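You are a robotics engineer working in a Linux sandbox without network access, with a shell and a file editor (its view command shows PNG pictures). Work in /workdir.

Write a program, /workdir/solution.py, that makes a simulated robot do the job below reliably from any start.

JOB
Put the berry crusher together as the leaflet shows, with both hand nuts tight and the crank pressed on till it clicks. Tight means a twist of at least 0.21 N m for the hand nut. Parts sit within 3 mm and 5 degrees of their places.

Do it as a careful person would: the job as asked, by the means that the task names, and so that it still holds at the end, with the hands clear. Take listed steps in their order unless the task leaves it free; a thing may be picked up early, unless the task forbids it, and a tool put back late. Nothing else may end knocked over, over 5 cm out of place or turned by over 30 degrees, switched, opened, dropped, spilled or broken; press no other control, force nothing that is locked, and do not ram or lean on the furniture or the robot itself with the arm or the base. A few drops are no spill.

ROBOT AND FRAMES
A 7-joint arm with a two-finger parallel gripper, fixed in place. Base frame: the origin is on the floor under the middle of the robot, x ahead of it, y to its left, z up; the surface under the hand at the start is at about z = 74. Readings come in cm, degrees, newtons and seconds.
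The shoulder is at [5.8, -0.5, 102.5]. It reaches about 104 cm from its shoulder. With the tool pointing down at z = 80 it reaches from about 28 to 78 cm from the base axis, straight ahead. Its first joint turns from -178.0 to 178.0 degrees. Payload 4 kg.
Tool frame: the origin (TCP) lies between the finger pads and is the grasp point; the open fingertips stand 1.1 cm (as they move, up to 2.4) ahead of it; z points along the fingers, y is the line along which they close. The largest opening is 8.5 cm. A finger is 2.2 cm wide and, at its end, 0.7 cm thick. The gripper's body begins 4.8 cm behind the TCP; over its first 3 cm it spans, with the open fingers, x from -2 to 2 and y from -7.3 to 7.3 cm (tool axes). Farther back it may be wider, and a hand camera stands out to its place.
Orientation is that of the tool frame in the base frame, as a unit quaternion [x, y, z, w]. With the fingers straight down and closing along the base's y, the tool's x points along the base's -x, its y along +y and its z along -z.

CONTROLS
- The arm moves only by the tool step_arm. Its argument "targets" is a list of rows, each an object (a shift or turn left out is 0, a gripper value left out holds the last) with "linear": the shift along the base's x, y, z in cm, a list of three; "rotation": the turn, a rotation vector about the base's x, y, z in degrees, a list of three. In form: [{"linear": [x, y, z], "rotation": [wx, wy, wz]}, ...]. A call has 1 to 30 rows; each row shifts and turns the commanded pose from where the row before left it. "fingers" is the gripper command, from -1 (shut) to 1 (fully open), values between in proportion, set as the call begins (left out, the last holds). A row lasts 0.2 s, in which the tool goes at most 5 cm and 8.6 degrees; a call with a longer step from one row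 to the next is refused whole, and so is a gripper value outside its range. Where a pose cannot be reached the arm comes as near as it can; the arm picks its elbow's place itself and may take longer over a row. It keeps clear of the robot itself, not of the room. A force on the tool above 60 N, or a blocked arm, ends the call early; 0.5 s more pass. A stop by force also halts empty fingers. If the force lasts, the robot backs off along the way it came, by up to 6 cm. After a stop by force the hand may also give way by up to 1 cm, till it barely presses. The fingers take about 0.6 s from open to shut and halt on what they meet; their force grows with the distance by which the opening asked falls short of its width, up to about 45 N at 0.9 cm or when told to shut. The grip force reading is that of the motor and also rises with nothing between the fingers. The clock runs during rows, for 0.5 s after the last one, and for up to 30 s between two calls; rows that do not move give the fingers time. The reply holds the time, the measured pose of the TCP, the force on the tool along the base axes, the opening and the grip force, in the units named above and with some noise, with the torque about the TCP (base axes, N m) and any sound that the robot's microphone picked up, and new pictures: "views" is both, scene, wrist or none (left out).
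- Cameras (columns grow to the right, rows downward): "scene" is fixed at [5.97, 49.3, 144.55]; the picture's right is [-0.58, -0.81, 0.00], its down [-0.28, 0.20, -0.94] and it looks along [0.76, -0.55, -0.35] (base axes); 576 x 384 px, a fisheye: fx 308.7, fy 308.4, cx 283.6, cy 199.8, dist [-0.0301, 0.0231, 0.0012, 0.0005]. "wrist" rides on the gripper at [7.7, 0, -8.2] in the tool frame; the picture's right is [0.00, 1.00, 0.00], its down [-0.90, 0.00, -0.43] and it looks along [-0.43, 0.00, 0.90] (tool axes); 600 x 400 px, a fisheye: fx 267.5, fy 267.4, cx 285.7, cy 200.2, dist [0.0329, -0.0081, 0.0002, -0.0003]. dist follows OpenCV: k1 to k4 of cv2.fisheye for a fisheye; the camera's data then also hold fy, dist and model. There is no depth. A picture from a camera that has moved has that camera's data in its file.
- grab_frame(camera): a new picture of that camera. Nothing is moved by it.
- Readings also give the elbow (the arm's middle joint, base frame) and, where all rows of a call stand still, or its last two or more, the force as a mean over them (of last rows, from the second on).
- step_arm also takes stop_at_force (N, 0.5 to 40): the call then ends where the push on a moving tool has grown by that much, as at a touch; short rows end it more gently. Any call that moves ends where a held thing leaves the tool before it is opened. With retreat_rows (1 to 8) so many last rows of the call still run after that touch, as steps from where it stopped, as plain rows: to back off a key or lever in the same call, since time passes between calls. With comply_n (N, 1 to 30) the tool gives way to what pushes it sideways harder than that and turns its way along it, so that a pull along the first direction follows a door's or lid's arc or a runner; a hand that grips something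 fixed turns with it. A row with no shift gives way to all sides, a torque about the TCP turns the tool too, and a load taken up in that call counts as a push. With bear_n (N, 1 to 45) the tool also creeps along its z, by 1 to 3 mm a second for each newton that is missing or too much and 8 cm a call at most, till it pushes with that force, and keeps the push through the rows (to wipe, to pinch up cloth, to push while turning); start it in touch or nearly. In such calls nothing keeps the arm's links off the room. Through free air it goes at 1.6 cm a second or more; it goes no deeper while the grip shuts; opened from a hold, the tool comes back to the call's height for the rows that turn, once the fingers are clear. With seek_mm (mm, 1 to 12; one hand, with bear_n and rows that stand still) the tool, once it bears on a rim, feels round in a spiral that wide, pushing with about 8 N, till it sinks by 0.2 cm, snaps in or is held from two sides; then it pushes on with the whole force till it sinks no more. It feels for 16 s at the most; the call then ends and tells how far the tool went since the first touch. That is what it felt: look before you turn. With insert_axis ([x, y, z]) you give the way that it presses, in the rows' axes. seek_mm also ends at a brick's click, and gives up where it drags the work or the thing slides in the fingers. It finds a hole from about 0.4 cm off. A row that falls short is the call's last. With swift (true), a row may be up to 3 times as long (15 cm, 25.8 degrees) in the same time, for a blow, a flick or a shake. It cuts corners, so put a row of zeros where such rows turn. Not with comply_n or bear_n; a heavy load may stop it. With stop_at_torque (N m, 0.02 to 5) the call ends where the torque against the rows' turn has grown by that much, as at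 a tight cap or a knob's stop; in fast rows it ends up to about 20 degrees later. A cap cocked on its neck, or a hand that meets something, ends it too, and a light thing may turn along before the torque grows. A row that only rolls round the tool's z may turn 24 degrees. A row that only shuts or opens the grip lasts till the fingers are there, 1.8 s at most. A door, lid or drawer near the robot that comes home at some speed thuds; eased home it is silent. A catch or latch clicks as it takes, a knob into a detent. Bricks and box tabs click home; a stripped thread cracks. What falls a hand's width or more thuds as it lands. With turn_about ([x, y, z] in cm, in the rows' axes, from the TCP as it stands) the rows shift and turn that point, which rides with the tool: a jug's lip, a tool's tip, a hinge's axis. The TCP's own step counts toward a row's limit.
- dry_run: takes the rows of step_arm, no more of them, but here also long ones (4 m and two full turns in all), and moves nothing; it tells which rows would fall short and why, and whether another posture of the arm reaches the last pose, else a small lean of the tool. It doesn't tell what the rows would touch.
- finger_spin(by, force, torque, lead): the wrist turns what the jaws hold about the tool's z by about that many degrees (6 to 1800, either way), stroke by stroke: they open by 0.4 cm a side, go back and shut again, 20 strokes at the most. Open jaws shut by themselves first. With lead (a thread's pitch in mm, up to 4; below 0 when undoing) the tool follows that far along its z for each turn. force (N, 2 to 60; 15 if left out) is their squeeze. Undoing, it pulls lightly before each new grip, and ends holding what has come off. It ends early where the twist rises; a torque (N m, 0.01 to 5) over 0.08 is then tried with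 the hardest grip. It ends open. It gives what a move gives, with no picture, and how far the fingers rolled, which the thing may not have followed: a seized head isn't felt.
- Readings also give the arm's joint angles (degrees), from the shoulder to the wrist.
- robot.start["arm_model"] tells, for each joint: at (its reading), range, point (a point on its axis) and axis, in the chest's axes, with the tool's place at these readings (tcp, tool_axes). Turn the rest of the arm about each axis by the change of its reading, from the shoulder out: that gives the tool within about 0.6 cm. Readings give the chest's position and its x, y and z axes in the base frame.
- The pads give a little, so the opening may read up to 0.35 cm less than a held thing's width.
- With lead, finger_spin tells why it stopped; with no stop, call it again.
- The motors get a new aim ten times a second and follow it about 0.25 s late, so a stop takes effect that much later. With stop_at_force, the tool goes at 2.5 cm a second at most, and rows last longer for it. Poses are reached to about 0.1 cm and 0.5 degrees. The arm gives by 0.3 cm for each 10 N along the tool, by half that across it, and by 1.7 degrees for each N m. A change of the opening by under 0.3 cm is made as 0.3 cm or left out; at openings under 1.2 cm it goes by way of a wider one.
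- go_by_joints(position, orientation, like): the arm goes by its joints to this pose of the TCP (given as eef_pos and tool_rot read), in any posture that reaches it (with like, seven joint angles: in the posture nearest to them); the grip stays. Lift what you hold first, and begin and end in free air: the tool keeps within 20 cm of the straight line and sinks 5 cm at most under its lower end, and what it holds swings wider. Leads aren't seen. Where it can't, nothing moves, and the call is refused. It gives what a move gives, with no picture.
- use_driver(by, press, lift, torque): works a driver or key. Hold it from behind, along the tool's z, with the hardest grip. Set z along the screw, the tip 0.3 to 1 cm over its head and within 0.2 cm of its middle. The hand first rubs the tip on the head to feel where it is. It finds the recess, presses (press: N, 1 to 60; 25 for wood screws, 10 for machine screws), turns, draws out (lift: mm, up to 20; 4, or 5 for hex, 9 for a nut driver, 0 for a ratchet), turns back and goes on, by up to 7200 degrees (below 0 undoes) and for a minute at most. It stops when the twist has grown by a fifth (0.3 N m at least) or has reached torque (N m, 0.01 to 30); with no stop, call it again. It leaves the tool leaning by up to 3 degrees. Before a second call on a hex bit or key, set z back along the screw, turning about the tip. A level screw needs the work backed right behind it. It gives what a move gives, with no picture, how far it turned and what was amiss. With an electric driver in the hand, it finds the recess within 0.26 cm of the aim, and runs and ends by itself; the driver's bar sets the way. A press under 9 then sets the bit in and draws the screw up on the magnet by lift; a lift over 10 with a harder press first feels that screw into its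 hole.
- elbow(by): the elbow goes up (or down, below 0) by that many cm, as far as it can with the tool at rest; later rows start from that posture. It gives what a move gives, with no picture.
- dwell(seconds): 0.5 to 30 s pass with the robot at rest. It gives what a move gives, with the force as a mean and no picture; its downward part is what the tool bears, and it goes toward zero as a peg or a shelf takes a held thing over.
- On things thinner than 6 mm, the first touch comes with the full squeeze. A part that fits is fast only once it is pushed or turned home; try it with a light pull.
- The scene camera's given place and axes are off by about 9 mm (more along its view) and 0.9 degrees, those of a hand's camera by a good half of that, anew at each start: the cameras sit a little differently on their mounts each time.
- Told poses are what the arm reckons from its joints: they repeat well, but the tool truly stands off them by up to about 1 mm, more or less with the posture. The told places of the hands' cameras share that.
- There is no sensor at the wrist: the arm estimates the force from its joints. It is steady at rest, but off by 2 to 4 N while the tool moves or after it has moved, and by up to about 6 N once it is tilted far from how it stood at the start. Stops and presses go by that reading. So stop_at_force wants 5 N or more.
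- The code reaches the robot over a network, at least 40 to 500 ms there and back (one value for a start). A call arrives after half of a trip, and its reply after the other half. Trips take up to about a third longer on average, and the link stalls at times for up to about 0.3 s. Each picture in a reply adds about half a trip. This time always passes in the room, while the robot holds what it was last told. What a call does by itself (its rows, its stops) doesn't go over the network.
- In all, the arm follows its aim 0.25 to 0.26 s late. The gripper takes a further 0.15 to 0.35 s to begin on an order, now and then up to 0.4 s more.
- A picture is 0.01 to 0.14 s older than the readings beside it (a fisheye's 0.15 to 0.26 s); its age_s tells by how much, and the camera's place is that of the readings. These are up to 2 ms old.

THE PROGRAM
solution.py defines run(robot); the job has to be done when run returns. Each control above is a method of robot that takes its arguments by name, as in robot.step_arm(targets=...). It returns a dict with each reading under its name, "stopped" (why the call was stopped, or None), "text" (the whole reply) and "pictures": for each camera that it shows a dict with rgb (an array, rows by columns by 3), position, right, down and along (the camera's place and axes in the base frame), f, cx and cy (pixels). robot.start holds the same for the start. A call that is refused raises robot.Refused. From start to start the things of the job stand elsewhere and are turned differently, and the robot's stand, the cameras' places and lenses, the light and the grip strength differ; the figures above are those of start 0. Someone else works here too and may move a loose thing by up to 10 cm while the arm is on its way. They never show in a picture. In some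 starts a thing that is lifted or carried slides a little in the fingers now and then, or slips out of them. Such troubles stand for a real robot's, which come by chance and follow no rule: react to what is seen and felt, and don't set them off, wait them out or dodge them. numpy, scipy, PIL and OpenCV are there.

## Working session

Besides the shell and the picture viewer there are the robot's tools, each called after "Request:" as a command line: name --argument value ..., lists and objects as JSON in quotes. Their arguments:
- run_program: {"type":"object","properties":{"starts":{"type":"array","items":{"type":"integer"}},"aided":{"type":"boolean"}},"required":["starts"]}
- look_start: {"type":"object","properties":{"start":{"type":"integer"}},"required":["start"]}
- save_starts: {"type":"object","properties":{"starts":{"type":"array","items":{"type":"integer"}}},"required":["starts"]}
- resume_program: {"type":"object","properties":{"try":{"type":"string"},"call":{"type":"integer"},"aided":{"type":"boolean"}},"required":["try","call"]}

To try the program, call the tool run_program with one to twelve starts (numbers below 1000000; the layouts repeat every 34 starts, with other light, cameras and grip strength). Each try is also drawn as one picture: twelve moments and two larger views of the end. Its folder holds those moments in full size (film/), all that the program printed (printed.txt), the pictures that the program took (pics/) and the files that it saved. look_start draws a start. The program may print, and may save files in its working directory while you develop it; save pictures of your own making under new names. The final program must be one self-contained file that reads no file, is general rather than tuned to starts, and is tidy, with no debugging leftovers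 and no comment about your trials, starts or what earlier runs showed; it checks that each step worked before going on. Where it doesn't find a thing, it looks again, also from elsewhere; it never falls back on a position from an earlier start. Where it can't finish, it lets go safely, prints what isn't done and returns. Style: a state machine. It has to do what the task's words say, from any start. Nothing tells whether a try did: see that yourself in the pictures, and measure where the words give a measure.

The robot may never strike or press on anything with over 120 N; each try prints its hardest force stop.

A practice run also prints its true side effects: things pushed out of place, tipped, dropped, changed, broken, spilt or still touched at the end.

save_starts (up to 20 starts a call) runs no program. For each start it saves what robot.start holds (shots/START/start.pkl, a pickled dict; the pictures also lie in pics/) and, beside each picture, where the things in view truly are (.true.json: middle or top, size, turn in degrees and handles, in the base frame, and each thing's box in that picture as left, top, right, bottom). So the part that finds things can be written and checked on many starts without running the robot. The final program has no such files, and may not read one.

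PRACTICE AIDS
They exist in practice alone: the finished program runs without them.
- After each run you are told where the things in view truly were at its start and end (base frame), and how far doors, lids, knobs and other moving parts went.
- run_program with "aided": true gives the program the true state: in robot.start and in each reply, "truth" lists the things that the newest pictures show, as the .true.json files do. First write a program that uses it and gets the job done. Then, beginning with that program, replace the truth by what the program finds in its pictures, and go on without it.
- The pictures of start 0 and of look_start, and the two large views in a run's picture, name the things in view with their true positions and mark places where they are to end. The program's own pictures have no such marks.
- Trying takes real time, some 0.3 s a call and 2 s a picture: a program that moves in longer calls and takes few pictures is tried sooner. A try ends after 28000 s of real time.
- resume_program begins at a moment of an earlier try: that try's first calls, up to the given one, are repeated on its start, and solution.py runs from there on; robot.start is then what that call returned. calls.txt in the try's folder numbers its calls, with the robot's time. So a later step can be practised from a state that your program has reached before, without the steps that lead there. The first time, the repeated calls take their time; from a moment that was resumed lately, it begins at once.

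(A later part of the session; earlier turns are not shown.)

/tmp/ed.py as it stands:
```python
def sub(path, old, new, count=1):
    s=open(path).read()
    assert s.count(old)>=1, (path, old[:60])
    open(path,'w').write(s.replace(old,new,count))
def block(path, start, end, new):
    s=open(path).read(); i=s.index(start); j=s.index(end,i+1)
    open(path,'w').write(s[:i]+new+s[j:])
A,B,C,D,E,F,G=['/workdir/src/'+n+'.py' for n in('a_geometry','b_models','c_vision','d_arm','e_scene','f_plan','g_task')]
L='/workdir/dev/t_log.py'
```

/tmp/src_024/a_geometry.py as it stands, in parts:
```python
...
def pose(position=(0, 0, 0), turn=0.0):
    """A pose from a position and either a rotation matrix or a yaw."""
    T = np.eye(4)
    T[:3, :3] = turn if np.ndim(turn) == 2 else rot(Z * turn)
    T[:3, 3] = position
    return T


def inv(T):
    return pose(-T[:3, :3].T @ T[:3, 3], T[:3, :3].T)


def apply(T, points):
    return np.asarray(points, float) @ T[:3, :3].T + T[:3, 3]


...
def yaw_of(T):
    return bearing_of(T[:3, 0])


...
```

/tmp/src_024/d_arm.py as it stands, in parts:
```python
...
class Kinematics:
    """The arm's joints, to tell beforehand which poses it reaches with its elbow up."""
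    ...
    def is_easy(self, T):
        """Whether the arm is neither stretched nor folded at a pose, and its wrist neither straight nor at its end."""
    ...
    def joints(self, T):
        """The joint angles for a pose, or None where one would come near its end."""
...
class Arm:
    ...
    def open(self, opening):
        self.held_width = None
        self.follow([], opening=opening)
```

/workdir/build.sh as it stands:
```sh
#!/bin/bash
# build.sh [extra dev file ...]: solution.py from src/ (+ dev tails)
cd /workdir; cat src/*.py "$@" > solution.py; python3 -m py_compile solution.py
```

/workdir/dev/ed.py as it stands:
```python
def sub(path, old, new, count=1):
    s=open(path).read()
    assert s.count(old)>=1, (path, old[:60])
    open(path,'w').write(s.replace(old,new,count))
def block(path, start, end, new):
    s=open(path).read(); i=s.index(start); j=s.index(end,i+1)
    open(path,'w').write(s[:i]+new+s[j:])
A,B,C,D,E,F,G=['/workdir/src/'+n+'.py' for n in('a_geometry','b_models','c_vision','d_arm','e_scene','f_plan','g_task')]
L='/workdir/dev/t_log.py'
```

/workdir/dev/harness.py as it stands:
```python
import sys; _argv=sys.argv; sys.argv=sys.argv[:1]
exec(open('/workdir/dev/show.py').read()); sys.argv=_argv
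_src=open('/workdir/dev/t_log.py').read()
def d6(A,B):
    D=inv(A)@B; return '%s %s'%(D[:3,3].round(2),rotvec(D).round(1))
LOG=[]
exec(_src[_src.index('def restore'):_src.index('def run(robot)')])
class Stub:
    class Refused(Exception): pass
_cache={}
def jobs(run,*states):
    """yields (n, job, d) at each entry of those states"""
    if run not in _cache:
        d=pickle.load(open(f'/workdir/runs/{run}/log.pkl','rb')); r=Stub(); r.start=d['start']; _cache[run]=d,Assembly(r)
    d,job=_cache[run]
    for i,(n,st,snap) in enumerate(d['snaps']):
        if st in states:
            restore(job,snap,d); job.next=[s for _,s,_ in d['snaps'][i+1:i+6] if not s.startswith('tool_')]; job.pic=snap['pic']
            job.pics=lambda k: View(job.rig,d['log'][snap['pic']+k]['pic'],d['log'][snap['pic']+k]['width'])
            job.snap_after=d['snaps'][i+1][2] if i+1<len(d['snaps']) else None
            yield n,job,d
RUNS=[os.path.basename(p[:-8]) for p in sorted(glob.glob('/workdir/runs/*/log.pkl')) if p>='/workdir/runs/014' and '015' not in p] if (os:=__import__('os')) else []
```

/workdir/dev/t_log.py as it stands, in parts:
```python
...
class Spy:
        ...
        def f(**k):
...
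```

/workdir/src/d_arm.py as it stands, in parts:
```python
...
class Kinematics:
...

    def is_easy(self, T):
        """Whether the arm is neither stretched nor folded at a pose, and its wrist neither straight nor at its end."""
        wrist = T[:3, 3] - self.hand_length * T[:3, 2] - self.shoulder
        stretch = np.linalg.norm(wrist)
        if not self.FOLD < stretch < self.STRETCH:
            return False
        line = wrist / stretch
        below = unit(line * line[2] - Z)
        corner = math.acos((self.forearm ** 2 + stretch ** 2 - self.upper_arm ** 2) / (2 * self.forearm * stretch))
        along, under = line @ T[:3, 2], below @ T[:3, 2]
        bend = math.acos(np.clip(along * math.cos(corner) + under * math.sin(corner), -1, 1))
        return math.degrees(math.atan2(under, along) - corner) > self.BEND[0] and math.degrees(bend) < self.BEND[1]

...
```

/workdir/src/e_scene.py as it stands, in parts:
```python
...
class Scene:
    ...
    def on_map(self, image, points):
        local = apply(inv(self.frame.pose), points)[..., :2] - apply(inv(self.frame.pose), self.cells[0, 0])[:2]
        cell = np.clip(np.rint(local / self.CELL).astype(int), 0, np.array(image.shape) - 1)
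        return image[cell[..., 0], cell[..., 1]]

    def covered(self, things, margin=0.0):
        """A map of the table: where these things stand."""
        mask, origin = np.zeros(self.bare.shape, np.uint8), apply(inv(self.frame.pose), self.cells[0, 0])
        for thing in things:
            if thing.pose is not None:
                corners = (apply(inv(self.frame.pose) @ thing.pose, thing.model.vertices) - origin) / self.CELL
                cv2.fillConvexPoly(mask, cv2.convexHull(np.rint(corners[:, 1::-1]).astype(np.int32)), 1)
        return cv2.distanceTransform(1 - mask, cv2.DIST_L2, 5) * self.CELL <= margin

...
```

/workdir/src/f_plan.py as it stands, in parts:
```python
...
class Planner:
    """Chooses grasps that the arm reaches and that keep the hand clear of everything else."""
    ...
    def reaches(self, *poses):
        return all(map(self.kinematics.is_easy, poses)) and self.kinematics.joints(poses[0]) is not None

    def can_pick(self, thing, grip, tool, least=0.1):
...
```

```bash
cd /workdir && cat > /tmp/j6.py <<'E'
import pickle,glob,numpy as np,sys
for p in sorted(glob.glob('/workdir/runs/02*/log.pkl')):
    d=pickle.load(open(p,'rb'))
    J=np.array([c[3]['joint angles'] for c in d['calls'] if 'joint angles' in c[3]])
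    N=[c[0] for c in d['calls'] if 'joint angles' in c[3]]
    k=J[:,5].argmax()
    lean=[c[0] for c in d['calls'] if 'leant' in c[3].get('text','')]
    st=[s for n,s,_ in d['snaps'] if n<N[k]][-1]
    print(p[14:-8],'j6max %.0f #%d %s'%(J[k,5],N[k],st),J[k].round(),'j3 %.0f..%.0f'%(J[:,2].min(),J[:,2].max()),'leant',lean)
print(d['start']['arm_model'])
E
python3 /tmp/j6.py; dev/lg 029_start12 240 275
```

```text
020_start45 j6max 96 #37 inspect [-12.  58.  -5.  27.   1.  96. -29.] j3 -41..40 leant []
021_start48 j6max 118 #202 inspect [-47.  64. -27.  37.  -7. 118. -46.] j3 -42..46 leant []
021_start49 j6max 91 #191 inspect [-49.  55.  18.  36. -15.  91.  -3.] j3 -33..53 leant []
021_start51 j6max 97 #5 calibrate_camera [-6. 54. -3. 37.  5. 97. 20.] j3 -38..44 leant []
021_start52 j6max 118 #273 look_for [ -36.   78. -118.   87.   79.  118.  175.] j3 -118..53 leant []
021_start53 j6max 101 #248 look_for [-59.  49. -22.  35.   3. 101.  99.] j3 -41..45 leant []
021_start78 j6max 94 #173 inspect [ 29.  59. -10.  26.   8.  94.  16.] j3 -30..46 leant []
022_start16 j6max 103 #175 look_for [  28.   57.   42.   32.  -21.  103. -108.] j3 -40..50 leant []
022_start20 j6max 100 #84 look_for [ 15.  57. -35.  32.  16. 100. 110.] j3 -46..54 leant []
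022_start21 j6max 90 #5 calibrate_camera [-8. 45. -4. 53.  6. 90. 19.] j3 -115..38 leant []
022_start22 j6max 115 #175 inspect [ 33.  62.  11.  28.  11. 115.  34.] j3 -56..54 leant []
022_start24 j6max 118 #245 back_off [  1.  60.  20.  46.  -2. 118.  22.] j3 -93..77 leant []
022_start8 j6max 117 #231 inspect [ 36.  58. -14.  40.  22. 117.  17.] j3 -44..38 leant []
023_start22 j6max 115 #175 inspect [ 33.  62.  11.  28.  11. 115.  34.] j3 -56..54 leant []
024_start22 j6max 115 #175 inspect [ 33.  62.  11.  28.  11. 115.  34.] j3 -56..54 leant []
025_start22 j6max 115 #175 inspect [ 33.  62.  11.  28.  11. 115.  34.] j3 -56..54 leant []
026_start27 j6max 99 #5 calibrate_camera [-5. 54. -2. 34.  5. 99. 19.] j3 -35..44 leant []
026_start28 j6max 101 #90 look_for [  68.   56.   36.   33.  -16.  101. -109.] j3 -39..51 leant []
026_start29 j6max 107 #216 look_for [-68.  54. -22.  24.   5. 107. 111.] j3 -43..49 leant []
026_start30 j6max 94 #99 inspect [-27.  58.   6.  27.  -5.  94. -56.] j3 -37..48 leant []
026_start31 j6max 94 #28 inspect [-60.  61. -15.  23.  13.  94.  28.] j3 -38..55 leant []
026_start32 j6max 93 #188 inspect [-33.  59.  26.  26. -17.  93. -64.] j3 -37..57 leant []
026_start33 j6max 101 #149 inspect [  2.  47.  12.  59. -23. 101. -29.] j3 -38..85 leant []
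026_start36 j6max 96 #74 inspect [-13.  60.  29.  26. -25.  96. -23.] j3 -49..48 leant []
027_start29 j6max 92 #5 calibrate_camera [-16.  48.  -4.  47.   7.  92.  27.] j3 -33..49 leant []
028_start103 j6max 102 #244 finish [ -7.  48.  18.  32. -13. 102. -74.] j3 -31..48 leant []
028_start106 j6max 109 #147 inspect [-47.  79. -30.  28.   3. 109. 137.] j3 -44..49 leant []
028_start107 j6max 95 #160 inspect [-55.  58.  25.  29. -20.  95. -40.] j3 -37..49 leant []
028_start108 j6max 94 #44 inspect [ 64.  59.  12.  26. -10.  94. -58.] j3 -38..42 leant []
028_start111 j6max 100 #50 inspect [ -4.  58.  15.  28. -11. 100.  15.] j3 -53..45 leant []
028_start113 j6max 100 #310 finish [ -0.  46.  22.  36. -15. 100. -78.] j3 -52..55 leant []
028_start115 j6max 95 #60 inspect [-22.  59.  13.  27. -11.  95. -87.] j3 -38..54 leant []
029_start0 j6max 99 #158 look_for [-43.  48.  -1.  34. -14.  99.  95.] j3 -51..44 leant []
029_start12 j6max 118 #260 back_off [ 38.  54. -20.  46.  40. 118.  26.] j3 -42..51 leant [251, 252, 253, 254, 255, 256, 258, 259, 260, 261, 262, 263, 264, 265, 266, 270, 271, 272]
029_start14 j6max 98 #5 calibrate_camera [-6. 55. -3. 35.  5. 98. 19.] j3 -48..36 leant []
029_start3 j6max 100 #124 look_for [-56.  47. -11.  37.  -5. 100. 102.] j3 -61..61 leant []
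029_start7 j6max 106 #140 look_for [-15.  52.   2.  26. -15. 106. 113.] j3 -45..52 leant []
029_start8 j6max 102 #98 look_for [  66.   56.   33.   31.  -14.  102. -110.] j3 -51..46 leant []
{'at': [13.64, 1.38, -12.79, 89.38, 0.38, 89.34, 153.7], 'range': [[-175.0, 175.0], [-126.0, 126.0], [-175.0, 175.0], [2.0, 145.0], [-175.0, 175.0], [-117.0, 117.0], [-175.0, 175.0]], 'point': [[6.0, 0.0, -12.84], [6.13, -0.52, 0.0], [6.77, -1.02, 21.03], [6.98, -0.33, 42.07], [25.36, 9.51, 41.81], [34.84, 14.24, 41.67], [34.82, 14.23, 24.93]], 'axis': [[0.0, 0.0, 1.0], [-0.2358, 0.9718, 0.0], [-0.0234, -0.0057, -0.9997], [-0.4449, 0.8956, 0.0053], [-0.8955, -0.445, 0.0126], [-0.445, 0.8955, -0.0012], [0.0004, 0.0016, 1.0]], 'slides': [False, False, False, False, False, False, False], 'tcp': [34.82, 14.21, 10.72], 'tool_axes': [[-1.0, -0.0021, 0.0004], [-0.0021, 1.0, -0.0016], [-0.0004, -0.0016, -1.0]]}
 #243 {fingers: -1.0} 1 z 76.26 F [1.66, 2.55, 2.55] Tz -0.46 w 5.56 g 32.5 |
 gripped [-0.06 -0.01 0.2 ] [-0. 0. 0.1] w 5.56 [0.95 0.94 0.9 ]
 hold slid False [-0. -0. 0.] [-0. -0. -0.] [0.89 0.04 0.9 ] was 0.89
> set_down #247 t=848 board
 #248 {saf: 7} 8 z 80.04 F [-1.7, 1.3, -2.4] Tz 0.09 w 5.56 g 32.9 | stopped in row 8: forceg
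 left 0.21 off [-0.11 -0.01 -0.19] [-0. -0. -0.]
> choose #250 t=853 board
 at [42.21 19.37 79.14] final False up [0. 1. 0.] -> [0. 0. 1.] at [58.31 3.97 74.01] lean 48/42 cpu 0.5
 #251 {fingers: -0.48} 22 z 96.48 F [2.07, -1.88, 0.06] Tz -0.21 w 2.19 g 0.0 | the wrist leant on something, up to 32 N
> back_off #251 t=859 board
 #252 {saf: 25} 4 z 97.04 F [2.2, -1.9, -2.4] Tz -0.25 w 2.19 g 0.1 | stopped in row 2: the arm was blocked (hand o the wrist leant on something, up to 69 N / hardest press of base, trunk or arm so far: 69 N / stops so far: 1
 #253 {saf: 25} 4 z 100.91 F [1.2, -0.9, -0.3] Tz 0.01 w 2.19 g 0.0 | the wrist leant on something, up to 22 N / hardest press of base, trunk or arm so far: 69 N / stops so far: 1
> choose #253 t=863 board
 at [42.21 19.37 79.14] final False up [0. 1. 0.] -> [0. 0. 1.] at [58.31 3.97 74.01] lean 48/42 cpu 0.5
 #254 {fingers: -0.48} 4 z 98.64 F [0.1, -0.5, -2.6] Tz -0.06 w 2.19 g 0.1 | stopped in row 3: the arm was blocked; the co the wrist leant on something, up to 19 N / hardest press of base, trunk or arm so far: 69 N / stops so far: 2
> back_off #255 t=866 board
 #256 {saf: 25} 4 z 100.62 F [3.2, -2.7, -1.0] Tz -0.34 w 2.19 g 0.1 | stopped in row 3: the arm was blocked; the co the wrist leant on something, up to 26 N / hardest press of base, trunk or arm so far: 69 N / stops so far: 3
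 #257 {saf: 25} 4 z 104.58 F [2.9, -0.5, -2.0] Tz -0.38 w 2.19 g 0.0 | hardest press of base, trunk or arm so far: 69 N / stops so far: 3
> choose #257 t=870 board
 at [42.21 19.37 79.14] final False up [0. 1. 0.] -> [0. 0. 1.] at [58.31 3.97 74.01] lean 48/42 cpu 0.4
 #258 {fingers: -0.48} 5 z 97.97 F [1.54, 0.86, -10.07] Tz -0.49 w 2.19 g 0.1 | stopped in row 5: the arm was blocked; the co the wrist leant on something, up to 47 N / hardest press of base, trunk or arm so far: 69 N / stops so far: 4
> back_off #259 t=874 board
 #260 {saf: 25} 4 z 100.63 F [-0.5, -0.9, -2.3] Tz -0.1 w 2.19 g 0.0 | stopped in row 4: the arm was blocked; the co the wrist leant on something, up to 29 N / hardest press of base, trunk or arm so far: 69 N / stops so far: 5
 #261 {saf: 25} 4 z 104.61 F [4.2, -0.1, -2.2] Tz -0.32 w 2.19 g 0.0 | the wrist leant on something, up to 11 N / hardest press of base, trunk or arm so far: 69 N / stops so far: 5
> choose #261 t=878 board
 at [42.21 19.37 79.14] final False up [0. 1. 0.] -> [0. 0. 1.] at [58.31 3.97 74.01] lean 48/42 cpu 0.4
 #262 {fingers: -0.48} 5 z 97.88 F [1.34, -1.55, -6.92] Tz -0.04 w 2.19 g 0.0 | stopped in row 5: the arm was blocked (hand o the wrist leant on something, up to 71 N / hardest press of base, trunk or arm so far: 69 N / stops so far: 6
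> back_off #263 t=881 board
 #264 {saf: 25} 5 z 101.86 F [2.6, -1.9, -2.2] Tz -0.28 w 2.19 g 0.1 | the wrist leant on something, up to 35 N / hardest press of base, trunk or arm so far: 69 N / stops so far: 6
 #265 {saf: 25} 4 z 105.83 F [0.6, -0.7, -0.4] Tz -0.25 w 2.19 g 0.1 | the wrist leant on something, up to 18 N / hardest press of base, trunk or arm so far: 69 N / stops so far: 6
> choose #265 t=886 board
 at [42.21 19.37 79.14] final False up [0. 1. 0.] -> [0. 0. 1.] at [58.31 3.97 74.01] lean 48/42 cpu 0.4
 #266 {fingers: -0.48} 5 z 99.21 F [2.3, -0.8, -1.8] Tz -0.18 w 2.19 g 0.1 | stopped in row 4: the arm was blocked; the co the wrist leant on something, up to 44 N / hardest press of base, trunk or arm so far: 69 N / stops so far: 7
> back_off #267 t=890 board
 #268 {saf: 25} 5 z 103.24 F [0.6, -2.6, -2.5] Tz -0.21 w 2.19 g 0.1 | hardest press of base, trunk or arm so far: 69 N / stops so far: 7
 #269 {saf: 25} 5 z 107.19 F [1.8, -2.3, -1.5] Tz -0.24 w 2.19 g 0.0 | hardest press of base, trunk or arm so far: 69 N / stops so far: 7
> choose #269 t=895 board
 at [42.21 19.37 79.14] final False up [0. 1. 0.] -> [0. 0. 1.] at [58.31 3.97 74.01] lean 48/42 cpu 0.4
 #270 {fingers: -0.48} 6 z 98.57 F [1.7, -0.1, -2.0] Tz -0.32 w 2.19 g 0.1 | stopped in row 5: the arm was blocked; the co the wrist leant on something, up to 40 N / hardest press of base, trunk or arm so far: 69 N / stops so far: 8
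> back_off #271 t=898 board
> finish #271 t=898 board
 #272 {fingers: -0.25} 1 z 98.65 F [3.82, -0.37, -2.75] Tz -0.55 w 3.2 g 0.0 | the wrist leant on something, up to 5 N / hardest press of base, trunk or arm so far: 69 N / stops so far: 8
```

```bash
cd /workdir && cat > /tmp/j6b.py <<'E'
exec(open('/workdir/dev/harness.py').read())
from scipy.spatial.transform import Rotation
for run,ns in (('029_start12',range(246,273)),('022_start8',[230,231,232]),('021_start48',[201,202,203]),('022_start22',[174,175,176]),('028_start106',[146,147,148]),('022_start24',[243,244,245,246])):
    d=pickle.load(open(f'/workdir/runs/{run}/log.pkl','rb'))
    K=Kinematics(d['start'])
    for c in d['calls']:
        if c[0] in ns:
            r=c[3]; T=pose(r['eef_pos'],Rotation.from_quat(r['tool_rot']).as_matrix())
            q=K.joints(T)
            print(run,c[0],c[1],np.round(r['joint angles']).astype(int),'pos',T[:3,3].round(),'z',T[:3,2].round(2),'easy',K.is_easy(T),None if q is None else q.round().astype(int),'LEANT' if 'leant' in r['text'] else '')
E
python3 /tmp/j6b.py
```

```text
029_start12 246 step_arm [  3  65 -22  64  -4  96 -32] pos [44. 19. 82.] z [-0.73  0.15 -0.67] easy True [ 13  62   0  65 -18  98 -20] 
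029_start12 247 step_arm [  4  66 -22  64  -3  95 -32] pos [44. 19. 81.] z [-0.73  0.15 -0.67] easy True [ 13  64   0  64 -18  97 -19] 
029_start12 248 step_arm [  3  67 -22  63  -3  94 -31] pos [44. 19. 80.] z [-0.73  0.16 -0.67] easy True [ 13  65   0  64 -18  96 -19] 
029_start12 249 step_arm [  3  67 -22  64  -3  94 -31] pos [44. 19. 80.] z [-0.73  0.16 -0.67] easy True [ 13  65   0  64 -18  96 -19] 
029_start12 250 step_arm [  4  68 -21  53  -4 103 -31] pos [48. 18. 83.] z [-0.73  0.16 -0.67] easy True [ 12  66   0  54 -18 105 -21] 
029_start12 251 step_arm [ 37  57 -22  48  41 115  24] pos [50. 25. 96.] z [-0.08 -0.67 -0.74] easy True [ 44  55   0  49  27 109  32] LEANT
029_start12 252 step_arm [ 37  57 -22  48  41 116  24] pos [50. 24. 97.] z [-0.09 -0.68 -0.72] easy False [ 44  55   0  49  27 111  32] LEANT
029_start12 253 step_arm [ 37  51 -22  50  41 115  23] pos [ 50.  24. 101.] z [-0.03 -0.66 -0.75] easy False [ 45  50   0  50  28 110  31] LEANT
029_start12 254 step_arm [ 37  54 -22  50  40 115  23] pos [49. 25. 99.] z [-0.05 -0.66 -0.75] easy True [ 45  52   0  50  27 110  31] LEANT
029_start12 255 step_arm [ 37  54 -22  50  40 115  23] pos [49. 25. 99.] z [-0.05 -0.66 -0.75] easy True [ 45  52   0  50  27 110  31] LEANT
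029_start12 256 step_arm [ 38  53 -21  47  41 117  25] pos [ 49.  25. 101.] z [-0.05 -0.66 -0.75] easy False None LEANT
029_start12 257 step_arm [ 38  47 -22  50  41 114  23] pos [ 49.  25. 105.] z [ 0.03 -0.62 -0.79] easy True [ 46  45   0  51  29 110  30] 
029_start12 258 step_arm [ 38  55 -20  49  40 114  24] pos [50. 25. 98.] z [-0.06 -0.67 -0.74] easy True [ 45  53   0  50  27 110  31] LEANT
029_start12 259 step_arm [ 37  55 -20  49  40 114  24] pos [50. 25. 98.] z [-0.06 -0.66 -0.74] easy True [ 45  53   0  50  27 110  31] LEANT
029_start12 260 step_arm [ 38  54 -20  46  40 118  26] pos [ 50.  24. 101.] z [-0.07 -0.67 -0.74] easy False None LEANT
029_start12 261 step_arm [ 38  47 -20  50  40 114  23] pos [ 50.  25. 105.] z [ 0.03 -0.62 -0.78] easy False [ 46  46   0  50  29 110  30] LEANT
029_start12 262 step_arm [ 38  55 -20  49  39 114  24] pos [50. 25. 98.] z [-0.06 -0.66 -0.75] easy True [ 45  53   0  49  27 110  31] LEANT
029_start12 263 step_arm [ 38  55 -19  49  39 114  24] pos [50. 25. 98.] z [-0.07 -0.66 -0.75] easy True [ 45  53   0  49  27 110  31] LEANT
029_start12 264 step_arm [ 40  53 -12  44  35 118  30] pos [ 50.  25. 102.] z [-0.07 -0.66 -0.75] easy False None LEANT
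029_start12 265 step_arm [ 41  45 -12  49  36 112  26] pos [ 50.  25. 106.] z [ 0.04 -0.6  -0.8 ] easy True [ 45  44   0  50  29 110  30] LEANT
029_start12 266 step_arm [ 40  51 -12  52  34 111  26] pos [50. 24. 99.] z [-0.05 -0.65 -0.76] easy True [ 44  50   0  52  27 108  31] LEANT
029_start12 267 step_arm [ 40  51 -12  52  34 111  26] pos [50. 24. 99.] z [-0.05 -0.65 -0.76] easy True [ 44  50   0  52  27 108  31] 
029_start12 268 step_arm [ 40  50 -11  47  35 116  30] pos [ 50.  24. 103.] z [-0.05 -0.65 -0.76] easy False None 
029_start12 269 step_arm [ 40  42 -11  51  35 112  26] pos [ 50.  24. 107.] z [ 0.06 -0.6  -0.8 ] easy True [ 45  42   0  51  29 110  30] 
029_start12 270 step_arm [ 41  52 -11  50  34 111  27] pos [49. 25. 99.] z [-0.05 -0.66 -0.75] easy True [ 45  52   0  51  27 109  31] LEANT
029_start12 271 step_arm [ 41  52 -11  50  34 111  27] pos [49. 25. 99.] z [-0.05 -0.66 -0.75] easy True [ 45  52   0  51  27 109  31] LEANT
029_start12 272 step_arm [ 41  52 -11  50  34 111  27] pos [49. 25. 99.] z [-0.05 -0.65 -0.76] easy True [ 45  51   0  51  27 109  31] LEANT
022_start8 230 elbow [  78   40   15  117   57   47 -144] pos [41. 25. 85.] z [ 0.64 -0.37 -0.67] easy True [  68   40    0  116   63   55 -151] 
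022_start8 231 step_arm [ 36  58 -14  40  22 117  17] pos [48. 27. 96.] z [-0.29 -0.51 -0.81] easy False None 
022_start8 232 step_arm [ 36  58 -14  40  22 117  17] pos [48. 27. 96.] z [-0.29 -0.51 -0.81] easy False None 
021_start48 201 step_arm [  12   28   12  120   43   31 -110] pos [ 47. -12.  86.] z [ 0.15 -0.44 -0.88] easy True [   3   28    0  120   51   35 -117] 
021_start48 202 step_arm [-47  64 -27  37  -7 118 -46] pos [ 51. -22.  96.] z [-0.24  0.68 -0.69] easy False None 
021_start48 203 step_arm [-50  72 -32  44   0 105 -42] pos [ 51. -23.  84.] z [-0.23  0.69 -0.69] easy True [-40  69   0  45 -23 107 -30] 
022_start22 174 elbow [  6  48 -18  80  10  58 125] pos [57. 16. 82.] z [-0.1   0.05 -0.99] easy True [ 15  47   0  81  -5  57 136] 
022_start22 175 step_arm [ 33  62  11  28  11 115  34] pos [58. 20. 96.] z [-0.21 -0.47 -0.86] easy False None 
022_start22 176 step_arm [ 32  75   9  27   9 109  32] pos [58. 20. 81.] z [-0.31 -0.5  -0.81] easy True [ 30  75   0  27  17 109  29] 
028_start106 146 step_arm [-51  62 -34  37   0 107 135] pos [ 54. -27.  96.] z [-0.06  0.58 -0.81] easy True [-42  58   0  38 -25 110 147] 
028_start106 147 step_arm [-47  79 -30  28   3 109 137] pos [ 54. -27.  81.] z [-0.18  0.65 -0.74] easy False [-41  77   0  28 -23 111 146] 
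028_start106 148 step_arm [-48  78 -31  36   3 103 137] pos [ 54. -25.  79.] z [-0.19  0.64 -0.74] easy True [-40  75   0  36 -22 105 148] 
022_start24 243 step_arm [  1  61  20  46  -2 118  22] pos [ 50. -10.  93.] z [-0.71 -0.08 -0.7 ] easy False None 
022_start24 244 step_arm [  1  61  20  46  -2 118  22] pos [ 50. -10.  93.] z [-0.71 -0.08 -0.7 ] easy False None 
022_start24 245 step_arm [  1  60  20  46  -2 118  22] pos [ 51. -10.  93.] z [-0.7  -0.08 -0.71] easy False None 
022_start24 246 step_arm [  1  60  20  47  -2 117  22] pos [ 51. -10.  93.] z [-0.7  -0.08 -0.71] easy False None 
```

```bash
cd /workdir && ls runs/029_start12 runs/029_start12/film; python3 - <<'E'
import glob
from PIL import Image
fs=sorted(glob.glob('/workdir/runs/029_start12/film/*'))
print([ (f.split('/')[-1],Image.open(f).size) for f in fs if f.endswith('png') or f.endswith('jpg')])
E
```

```text
runs/029_start12:
calls.txt
film
film.png
log.pkl
log.txt
pics
printed.txt
solution.py

runs/029_start12/film:
00_0s.png
01_37s.png
02_74s.png
03_115s.png
04_145s.png
05_209s.png
06_274s.png
07_387s.png
08_485s.png
09_679s.png
10_797s.png
11_900s.png
[('00_0s.png', (640, 400)), ('01_37s.png', (640, 400)), ('02_74s.png', (640, 400)), ('03_115s.png', (640, 400)), ('04_145s.png', (640, 400)), ('05_209s.png', (640, 400)), ('06_274s.png', (640, 400)), ('07_387s.png', (640, 400)), ('08_485s.png', (640, 400)), ('09_679s.png', (640, 400)), ('10_797s.png', (640, 400)), ('11_900s.png', (640, 400))]
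```

View /workdir/runs/029_start12/film.png

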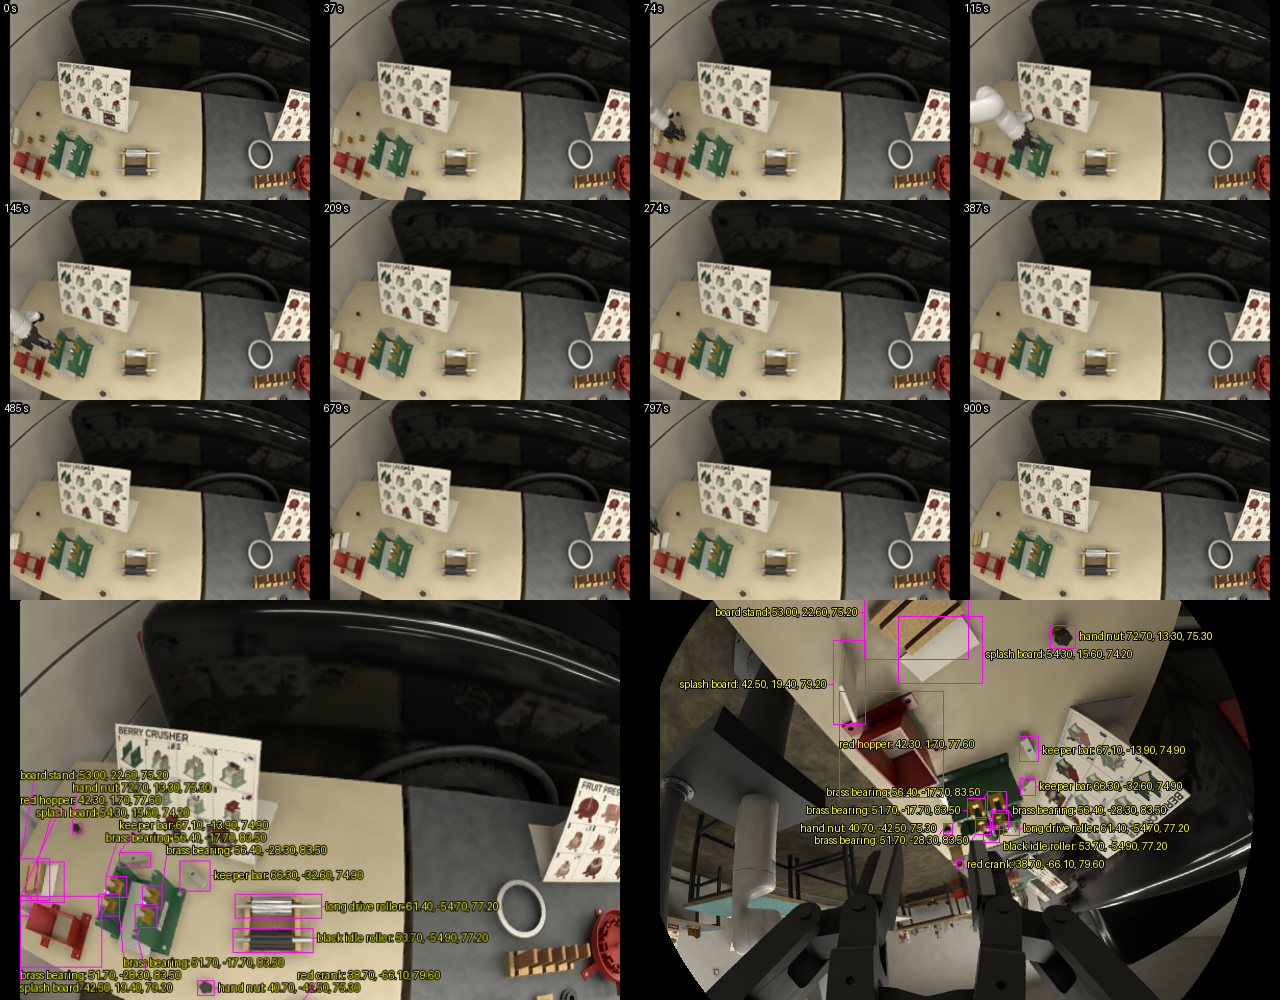

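```bash
cd /workdir && python3 - <<'E'
import pickle,numpy as np
from PIL import Image
d=pickle.load(open('/workdir/runs/029_start12/log.pkl','rb'))
L=[e for e in d['log'] if e['state']=='survey']
print([(e['n'],np.round(e['pic']['position'])) for e in L])
ims=[d['start']['pictures']['scene']['rgb'],L[4]['pic']['rgb'],L[5]['pic']['rgb'],[e for e in d['log'] if e['n']<=247][-1]['pic']['rgb']]
W=Image.new('RGB',(1200,800))
for i,im in enumerate(ims): W.paste(Image.fromarray(np.asarray(im)),(600*(i%2),400*(i//2)))
W.save('/tmp/a.png')
print({k:np.round(v,2) for k,v in d['start']['pictures']['scene'].items() if k in('position','along','right')})
print(d['F'].round(2))
E
```

```text
[(9, array([ 63., -35., 115.])), (10, array([ 52., -47., 115.])), (11, array([ 40., -55., 115.])), (12, array([ 42., -23., 115.])), (13, array([ 45.,   7., 115.])), (15, array([ 63.,  11., 115.])), (17, array([ 65., -11., 115.]))]
{'position': array([ 40.74, -64.9 , 143.97]), 'right': array([ 0.13, -0.99,  0.  ]), 'along': array([ 0.58,  0.08, -0.81])}
[[ 1.000e+00 -1.000e-02 -0.000e+00  5.399e+01]
 [ 1.000e-02  1.000e+00  0.000e+00 -2.306e+01]
 [ 0.000e+00 -0.000e+00  1.000e+00  7.404e+01]
 [ 0.000e+00  0.000e+00  0.000e+00  1.000e+00]]
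```

View /tmp/a.png

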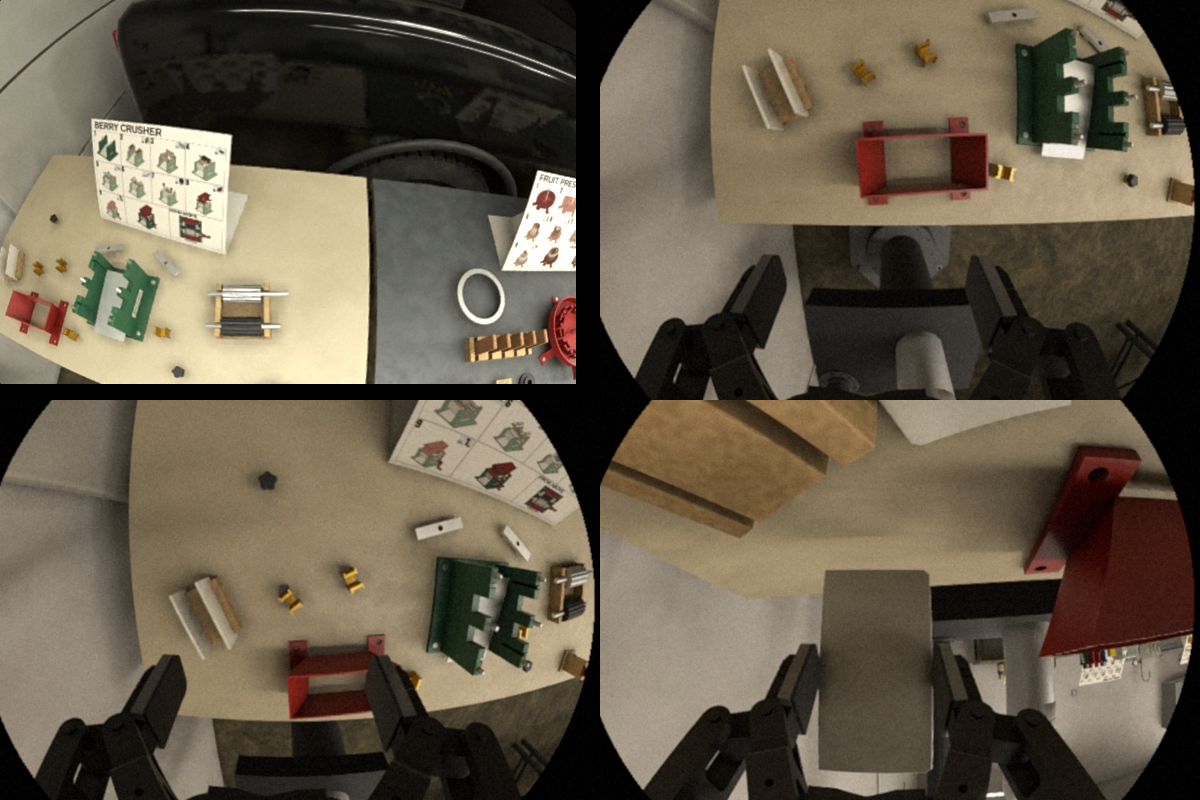

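```bash
cd /workdir && cat > /tmp/over.py <<'E'
exec(open('/workdir/dev/harness.py').read())
from scipy.spatial.transform import Rotation
import gc
for p in sorted(glob.glob('/workdir/runs/02[1-9]*/log.pkl')):
    d=pickle.load(open(p,'rb')); K=Kinematics(d['start']); F=d['F']
    s=[s for n,st,s in d['snaps'] if s['maps'][2] is not None]
    if not s: continue
    cells,bare,top=s[0]['maps'][:3]; loc=apply(inv(F),cells)[top]
    lo,hi=loc[:,1].min(),loc[:,1].max(); W=[];E=[]
    for c in d['calls']:
        r=c[3]
        if 'eef_pos' not in r: continue
        T=pose(r['eef_pos'],Rotation.from_quat(r['tool_rot']).as_matrix())
        W.append(apply(inv(F),T[:3,3]-K.hand_length*T[:3,2])); E.append(apply(inv(F),r['elbow']))
    W=np.array(W);E=np.array(E)
    print(p[14:-8],'F',F[:2,3].round(),round(yaw_of(F)),'top x %.0f..%.0f y %.0f..%.0f'%(loc[:,0].min(),loc[:,0].max(),lo,hi),'wrist y %.0f..%.0f xmax %.0f'%(W[:,1].min(),W[:,1].max(),W[:,0].max()),'elbow %.0f..%.0f'%(E[:,1].min(),E[:,1].max()),'over L %.0f %.0f R %.0f'%(W[:,1].max()-hi,E[:,1].max()-hi,lo-W[:,1].min()))
    del d; gc.collect()
E
python3 /tmp/over.py
```

```text
021_start48 F [64. -8.] 0 top x -21..32 y -57..58 wrist y -56..44 xmax 11 elbow -27..29 over L -14 -28 R -1
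021_start49 F [54. -8.] 0 top x -21..38 y -57..57 wrist y -45..49 xmax 8 elbow -19..29 over L -9 -28 R -12
021_start51 F [64. -8.] 0 top x -20..29 y -57..58 wrist y -39..54 xmax 9 elbow -18..36 over L -4 -22 R -18
021_start52 F [54. -8.] 0 top x -20..39 y -57..58 wrist y -43..51 xmax 17 elbow -29..33 over L -7 -25 R -14
021_start53 F [64. -3.] 0 top x -20..30 y -57..58 wrist y -46..45 xmax 11 elbow -24..25 over L -13 -33 R -11
021_start78 F [59.  7.] 0 top x -20..35 y -57..58 wrist y -45..45 xmax 8 elbow -26..24 over L -13 -34 R -12
022_start16 F [64.  2.] 0 top x -21..29 y -57..58 wrist y -40..43 xmax 11 elbow -17..31 over L -15 -27 R -17
022_start20 F [59.  2.] 0 top x -20..34 y -57..57 wrist y -40..58 xmax 16 elbow -20..36 over L 0 -22 R -17
022_start21 F [59. -8.] 0 top x -21..36 y -57..58 wrist y -40..34 xmax 8 elbow -28..15 over L -24 -43 R -17
022_start22 F [54.  2.] 0 top x -21..40 y -57..58 wrist y -43..45 xmax 14 elbow -35..32 over L -13 -26 R -14
022_start24 F [54.  7.] 0 top x -21..40 y -57..58 wrist y -45..40 xmax 19 elbow -42..27 over L -18 -31 R -12
022_start8 F [59.  7.] 0 top x -21..37 y -57..58 wrist y -50..45 xmax 18 elbow -38..30 over L -13 -28 R -7
023_start22 F [54.  2.] 0 top x -21..40 y -57..58 wrist y -46..45 xmax 14 elbow -35..32 over L -13 -26 R -11
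024_start22 F [54.  2.] 0 top x -21..40 y -57..58 wrist y -46..45 xmax 14 elbow -35..32 over L -13 -26 R -11
025_start22 F [54.  2.] 0 top x -21..40 y -57..58 wrist y -61..45 xmax 14 elbow -38..32 over L -13 -26 R 4
026_start27 F [64. -8.] 0 top x -20..29 y -57..58 wrist y -40..50 xmax 12 elbow -17..29 over L -8 -29 R -17
026_start28 F [54.  7.] 0 top x -21..40 y -57..58 wrist y -43..49 xmax 15 elbow -25..25 over L -9 -33 R -14
026_start29 F [ 59. -18.] 0 top x -21..37 y -57..58 wrist y -40..40 xmax 14 elbow -15..32 over L -18 -26 R -17
026_start30 F [59. -3.] 0 top x -21..34 y -56..57 wrist y -40..48 xmax 8 elbow -20..26 over L -9 -32 R -17
026_start31 F [ 40. -44.] -45 top x -21..34 y -57..58 wrist y -40..49 xmax 13 elbow -14..29 over L -9 -29 R -17
026_start32 F [59. -3.] 0 top x -20..35 y -57..58 wrist y -50..43 xmax 8 elbow -27..24 over L -15 -34 R -7
026_start33 F [55. 22.] 45 top x -21..38 y -57..58 wrist y -35..45 xmax 14 elbow -10..32 over L -13 -26 R -22
026_start36 F [59. -8.] 0 top x -21..36 y -57..58 wrist y -40..43 xmax 17 elbow -13..26 over L -15 -32 R -17
027_start29 F [ 59. -18.] 0 top x -21..37 y -57..58 wrist y -42..40 xmax 14 elbow -14..32 over L -18 -26 R -15
028_start103 F [69. -3.] 0 top x -20..26 y -57..58 wrist y -44..44 xmax 6 elbow -26..25 over L -14 -33 R -13
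028_start106 F [64. -8.] 0 top x -20..31 y -57..58 wrist y -47..56 xmax 12 elbow -25..37 over L -2 -21 R -10
028_start107 F [ 59. -18.] 0 top x -21..37 y -57..58 wrist y -40..47 xmax 14 elbow -16..32 over L -11 -26 R -17
028_start108 F [40. 36.] 45 top x -21..38 y -57..58 wrist y -43..45 xmax 18 elbow -32..23 over L -13 -35 R -14
028_start111 F [59.  2.] 0 top x -21..34 y -56..58 wrist y -43..47 xmax 14 elbow -24..26 over L -11 -32 R -14
028_start113 F [69.  2.] 0 top x -20..24 y -57..58 wrist y -42..45 xmax 7 elbow -26..26 over L -13 -32 R -15
028_start115 F [ 50. -33.] -45 top x -21..34 y -56..58 wrist y -45..48 xmax 14 elbow -24..23 over L -10 -35 R -11
029_start0 F [59. -3.] 0 top x -21..35 y -56..58 wrist y -58..51 xmax 17 elbow -32..37 over L -7 -21 R 1
029_start12 F [ 54. -23.] 0 top x -21..40 y -57..58 wrist y -36..68 xmax 17 elbow -8..53 over L 10 -5 R -21
029_start14 F [64. -8.] 0 top x -20..31 y -57..57 wrist y -39..47 xmax 11 elbow -14..29 over L -11 -28 R -18
029_start3 F [64. -3.] 0 top x -21..31 y -57..58 wrist y -46..50 xmax 9 elbow -23..31 over L -8 -27 R -11
029_start7 F [54. 29.] 45 top x -21..34 y -57..58 wrist y -42..56 xmax 13 elbow -15..41 over L -2 -17 R -15
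029_start8 F [59.  7.] 0 top x -21..36 y -57..58 wrist y -59..53 xmax 15 elbow -37..28 over L -5 -30 R 2
```

```bash
cd /workdir && python3 - <<'E'
exec(open('/workdir/dev/ed.py').read())
sub(D,'''    def is_easy(self, T):
''','''    def wrist(self, T):
        return T[:3, 3] - self.hand_length * T[:3, 2]

    def is_easy(self, T):
''')
sub(D,"wrist = T[:3, 3] - self.hand_length * T[:3, 2] - self.shoulder","wrist = self.wrist(T) - self.shoulder")
sub(E,'''    def covered(self, things''','''    def is_between_ends(self, point):
        """Whether a point lies between the table's ends; past them a wall may stand."""
        return self.on_map(self.top.any(axis=0, keepdims=True), point)

    def covered(self, things''')
sub(F,'''        return all(map(self.kinematics.is_easy, poses)) and self.kinematics.joints(poses[0]) is not None
''','''        return (all(map(self.kinematics.is_easy, poses)) and self.kinematics.joints(poses[0]) is not None
                and self.scene.is_between_ends(self.kinematics.wrist(poses[0])))
''')
E
./build.sh dev/t_log.py
```

```text
(no output)
```

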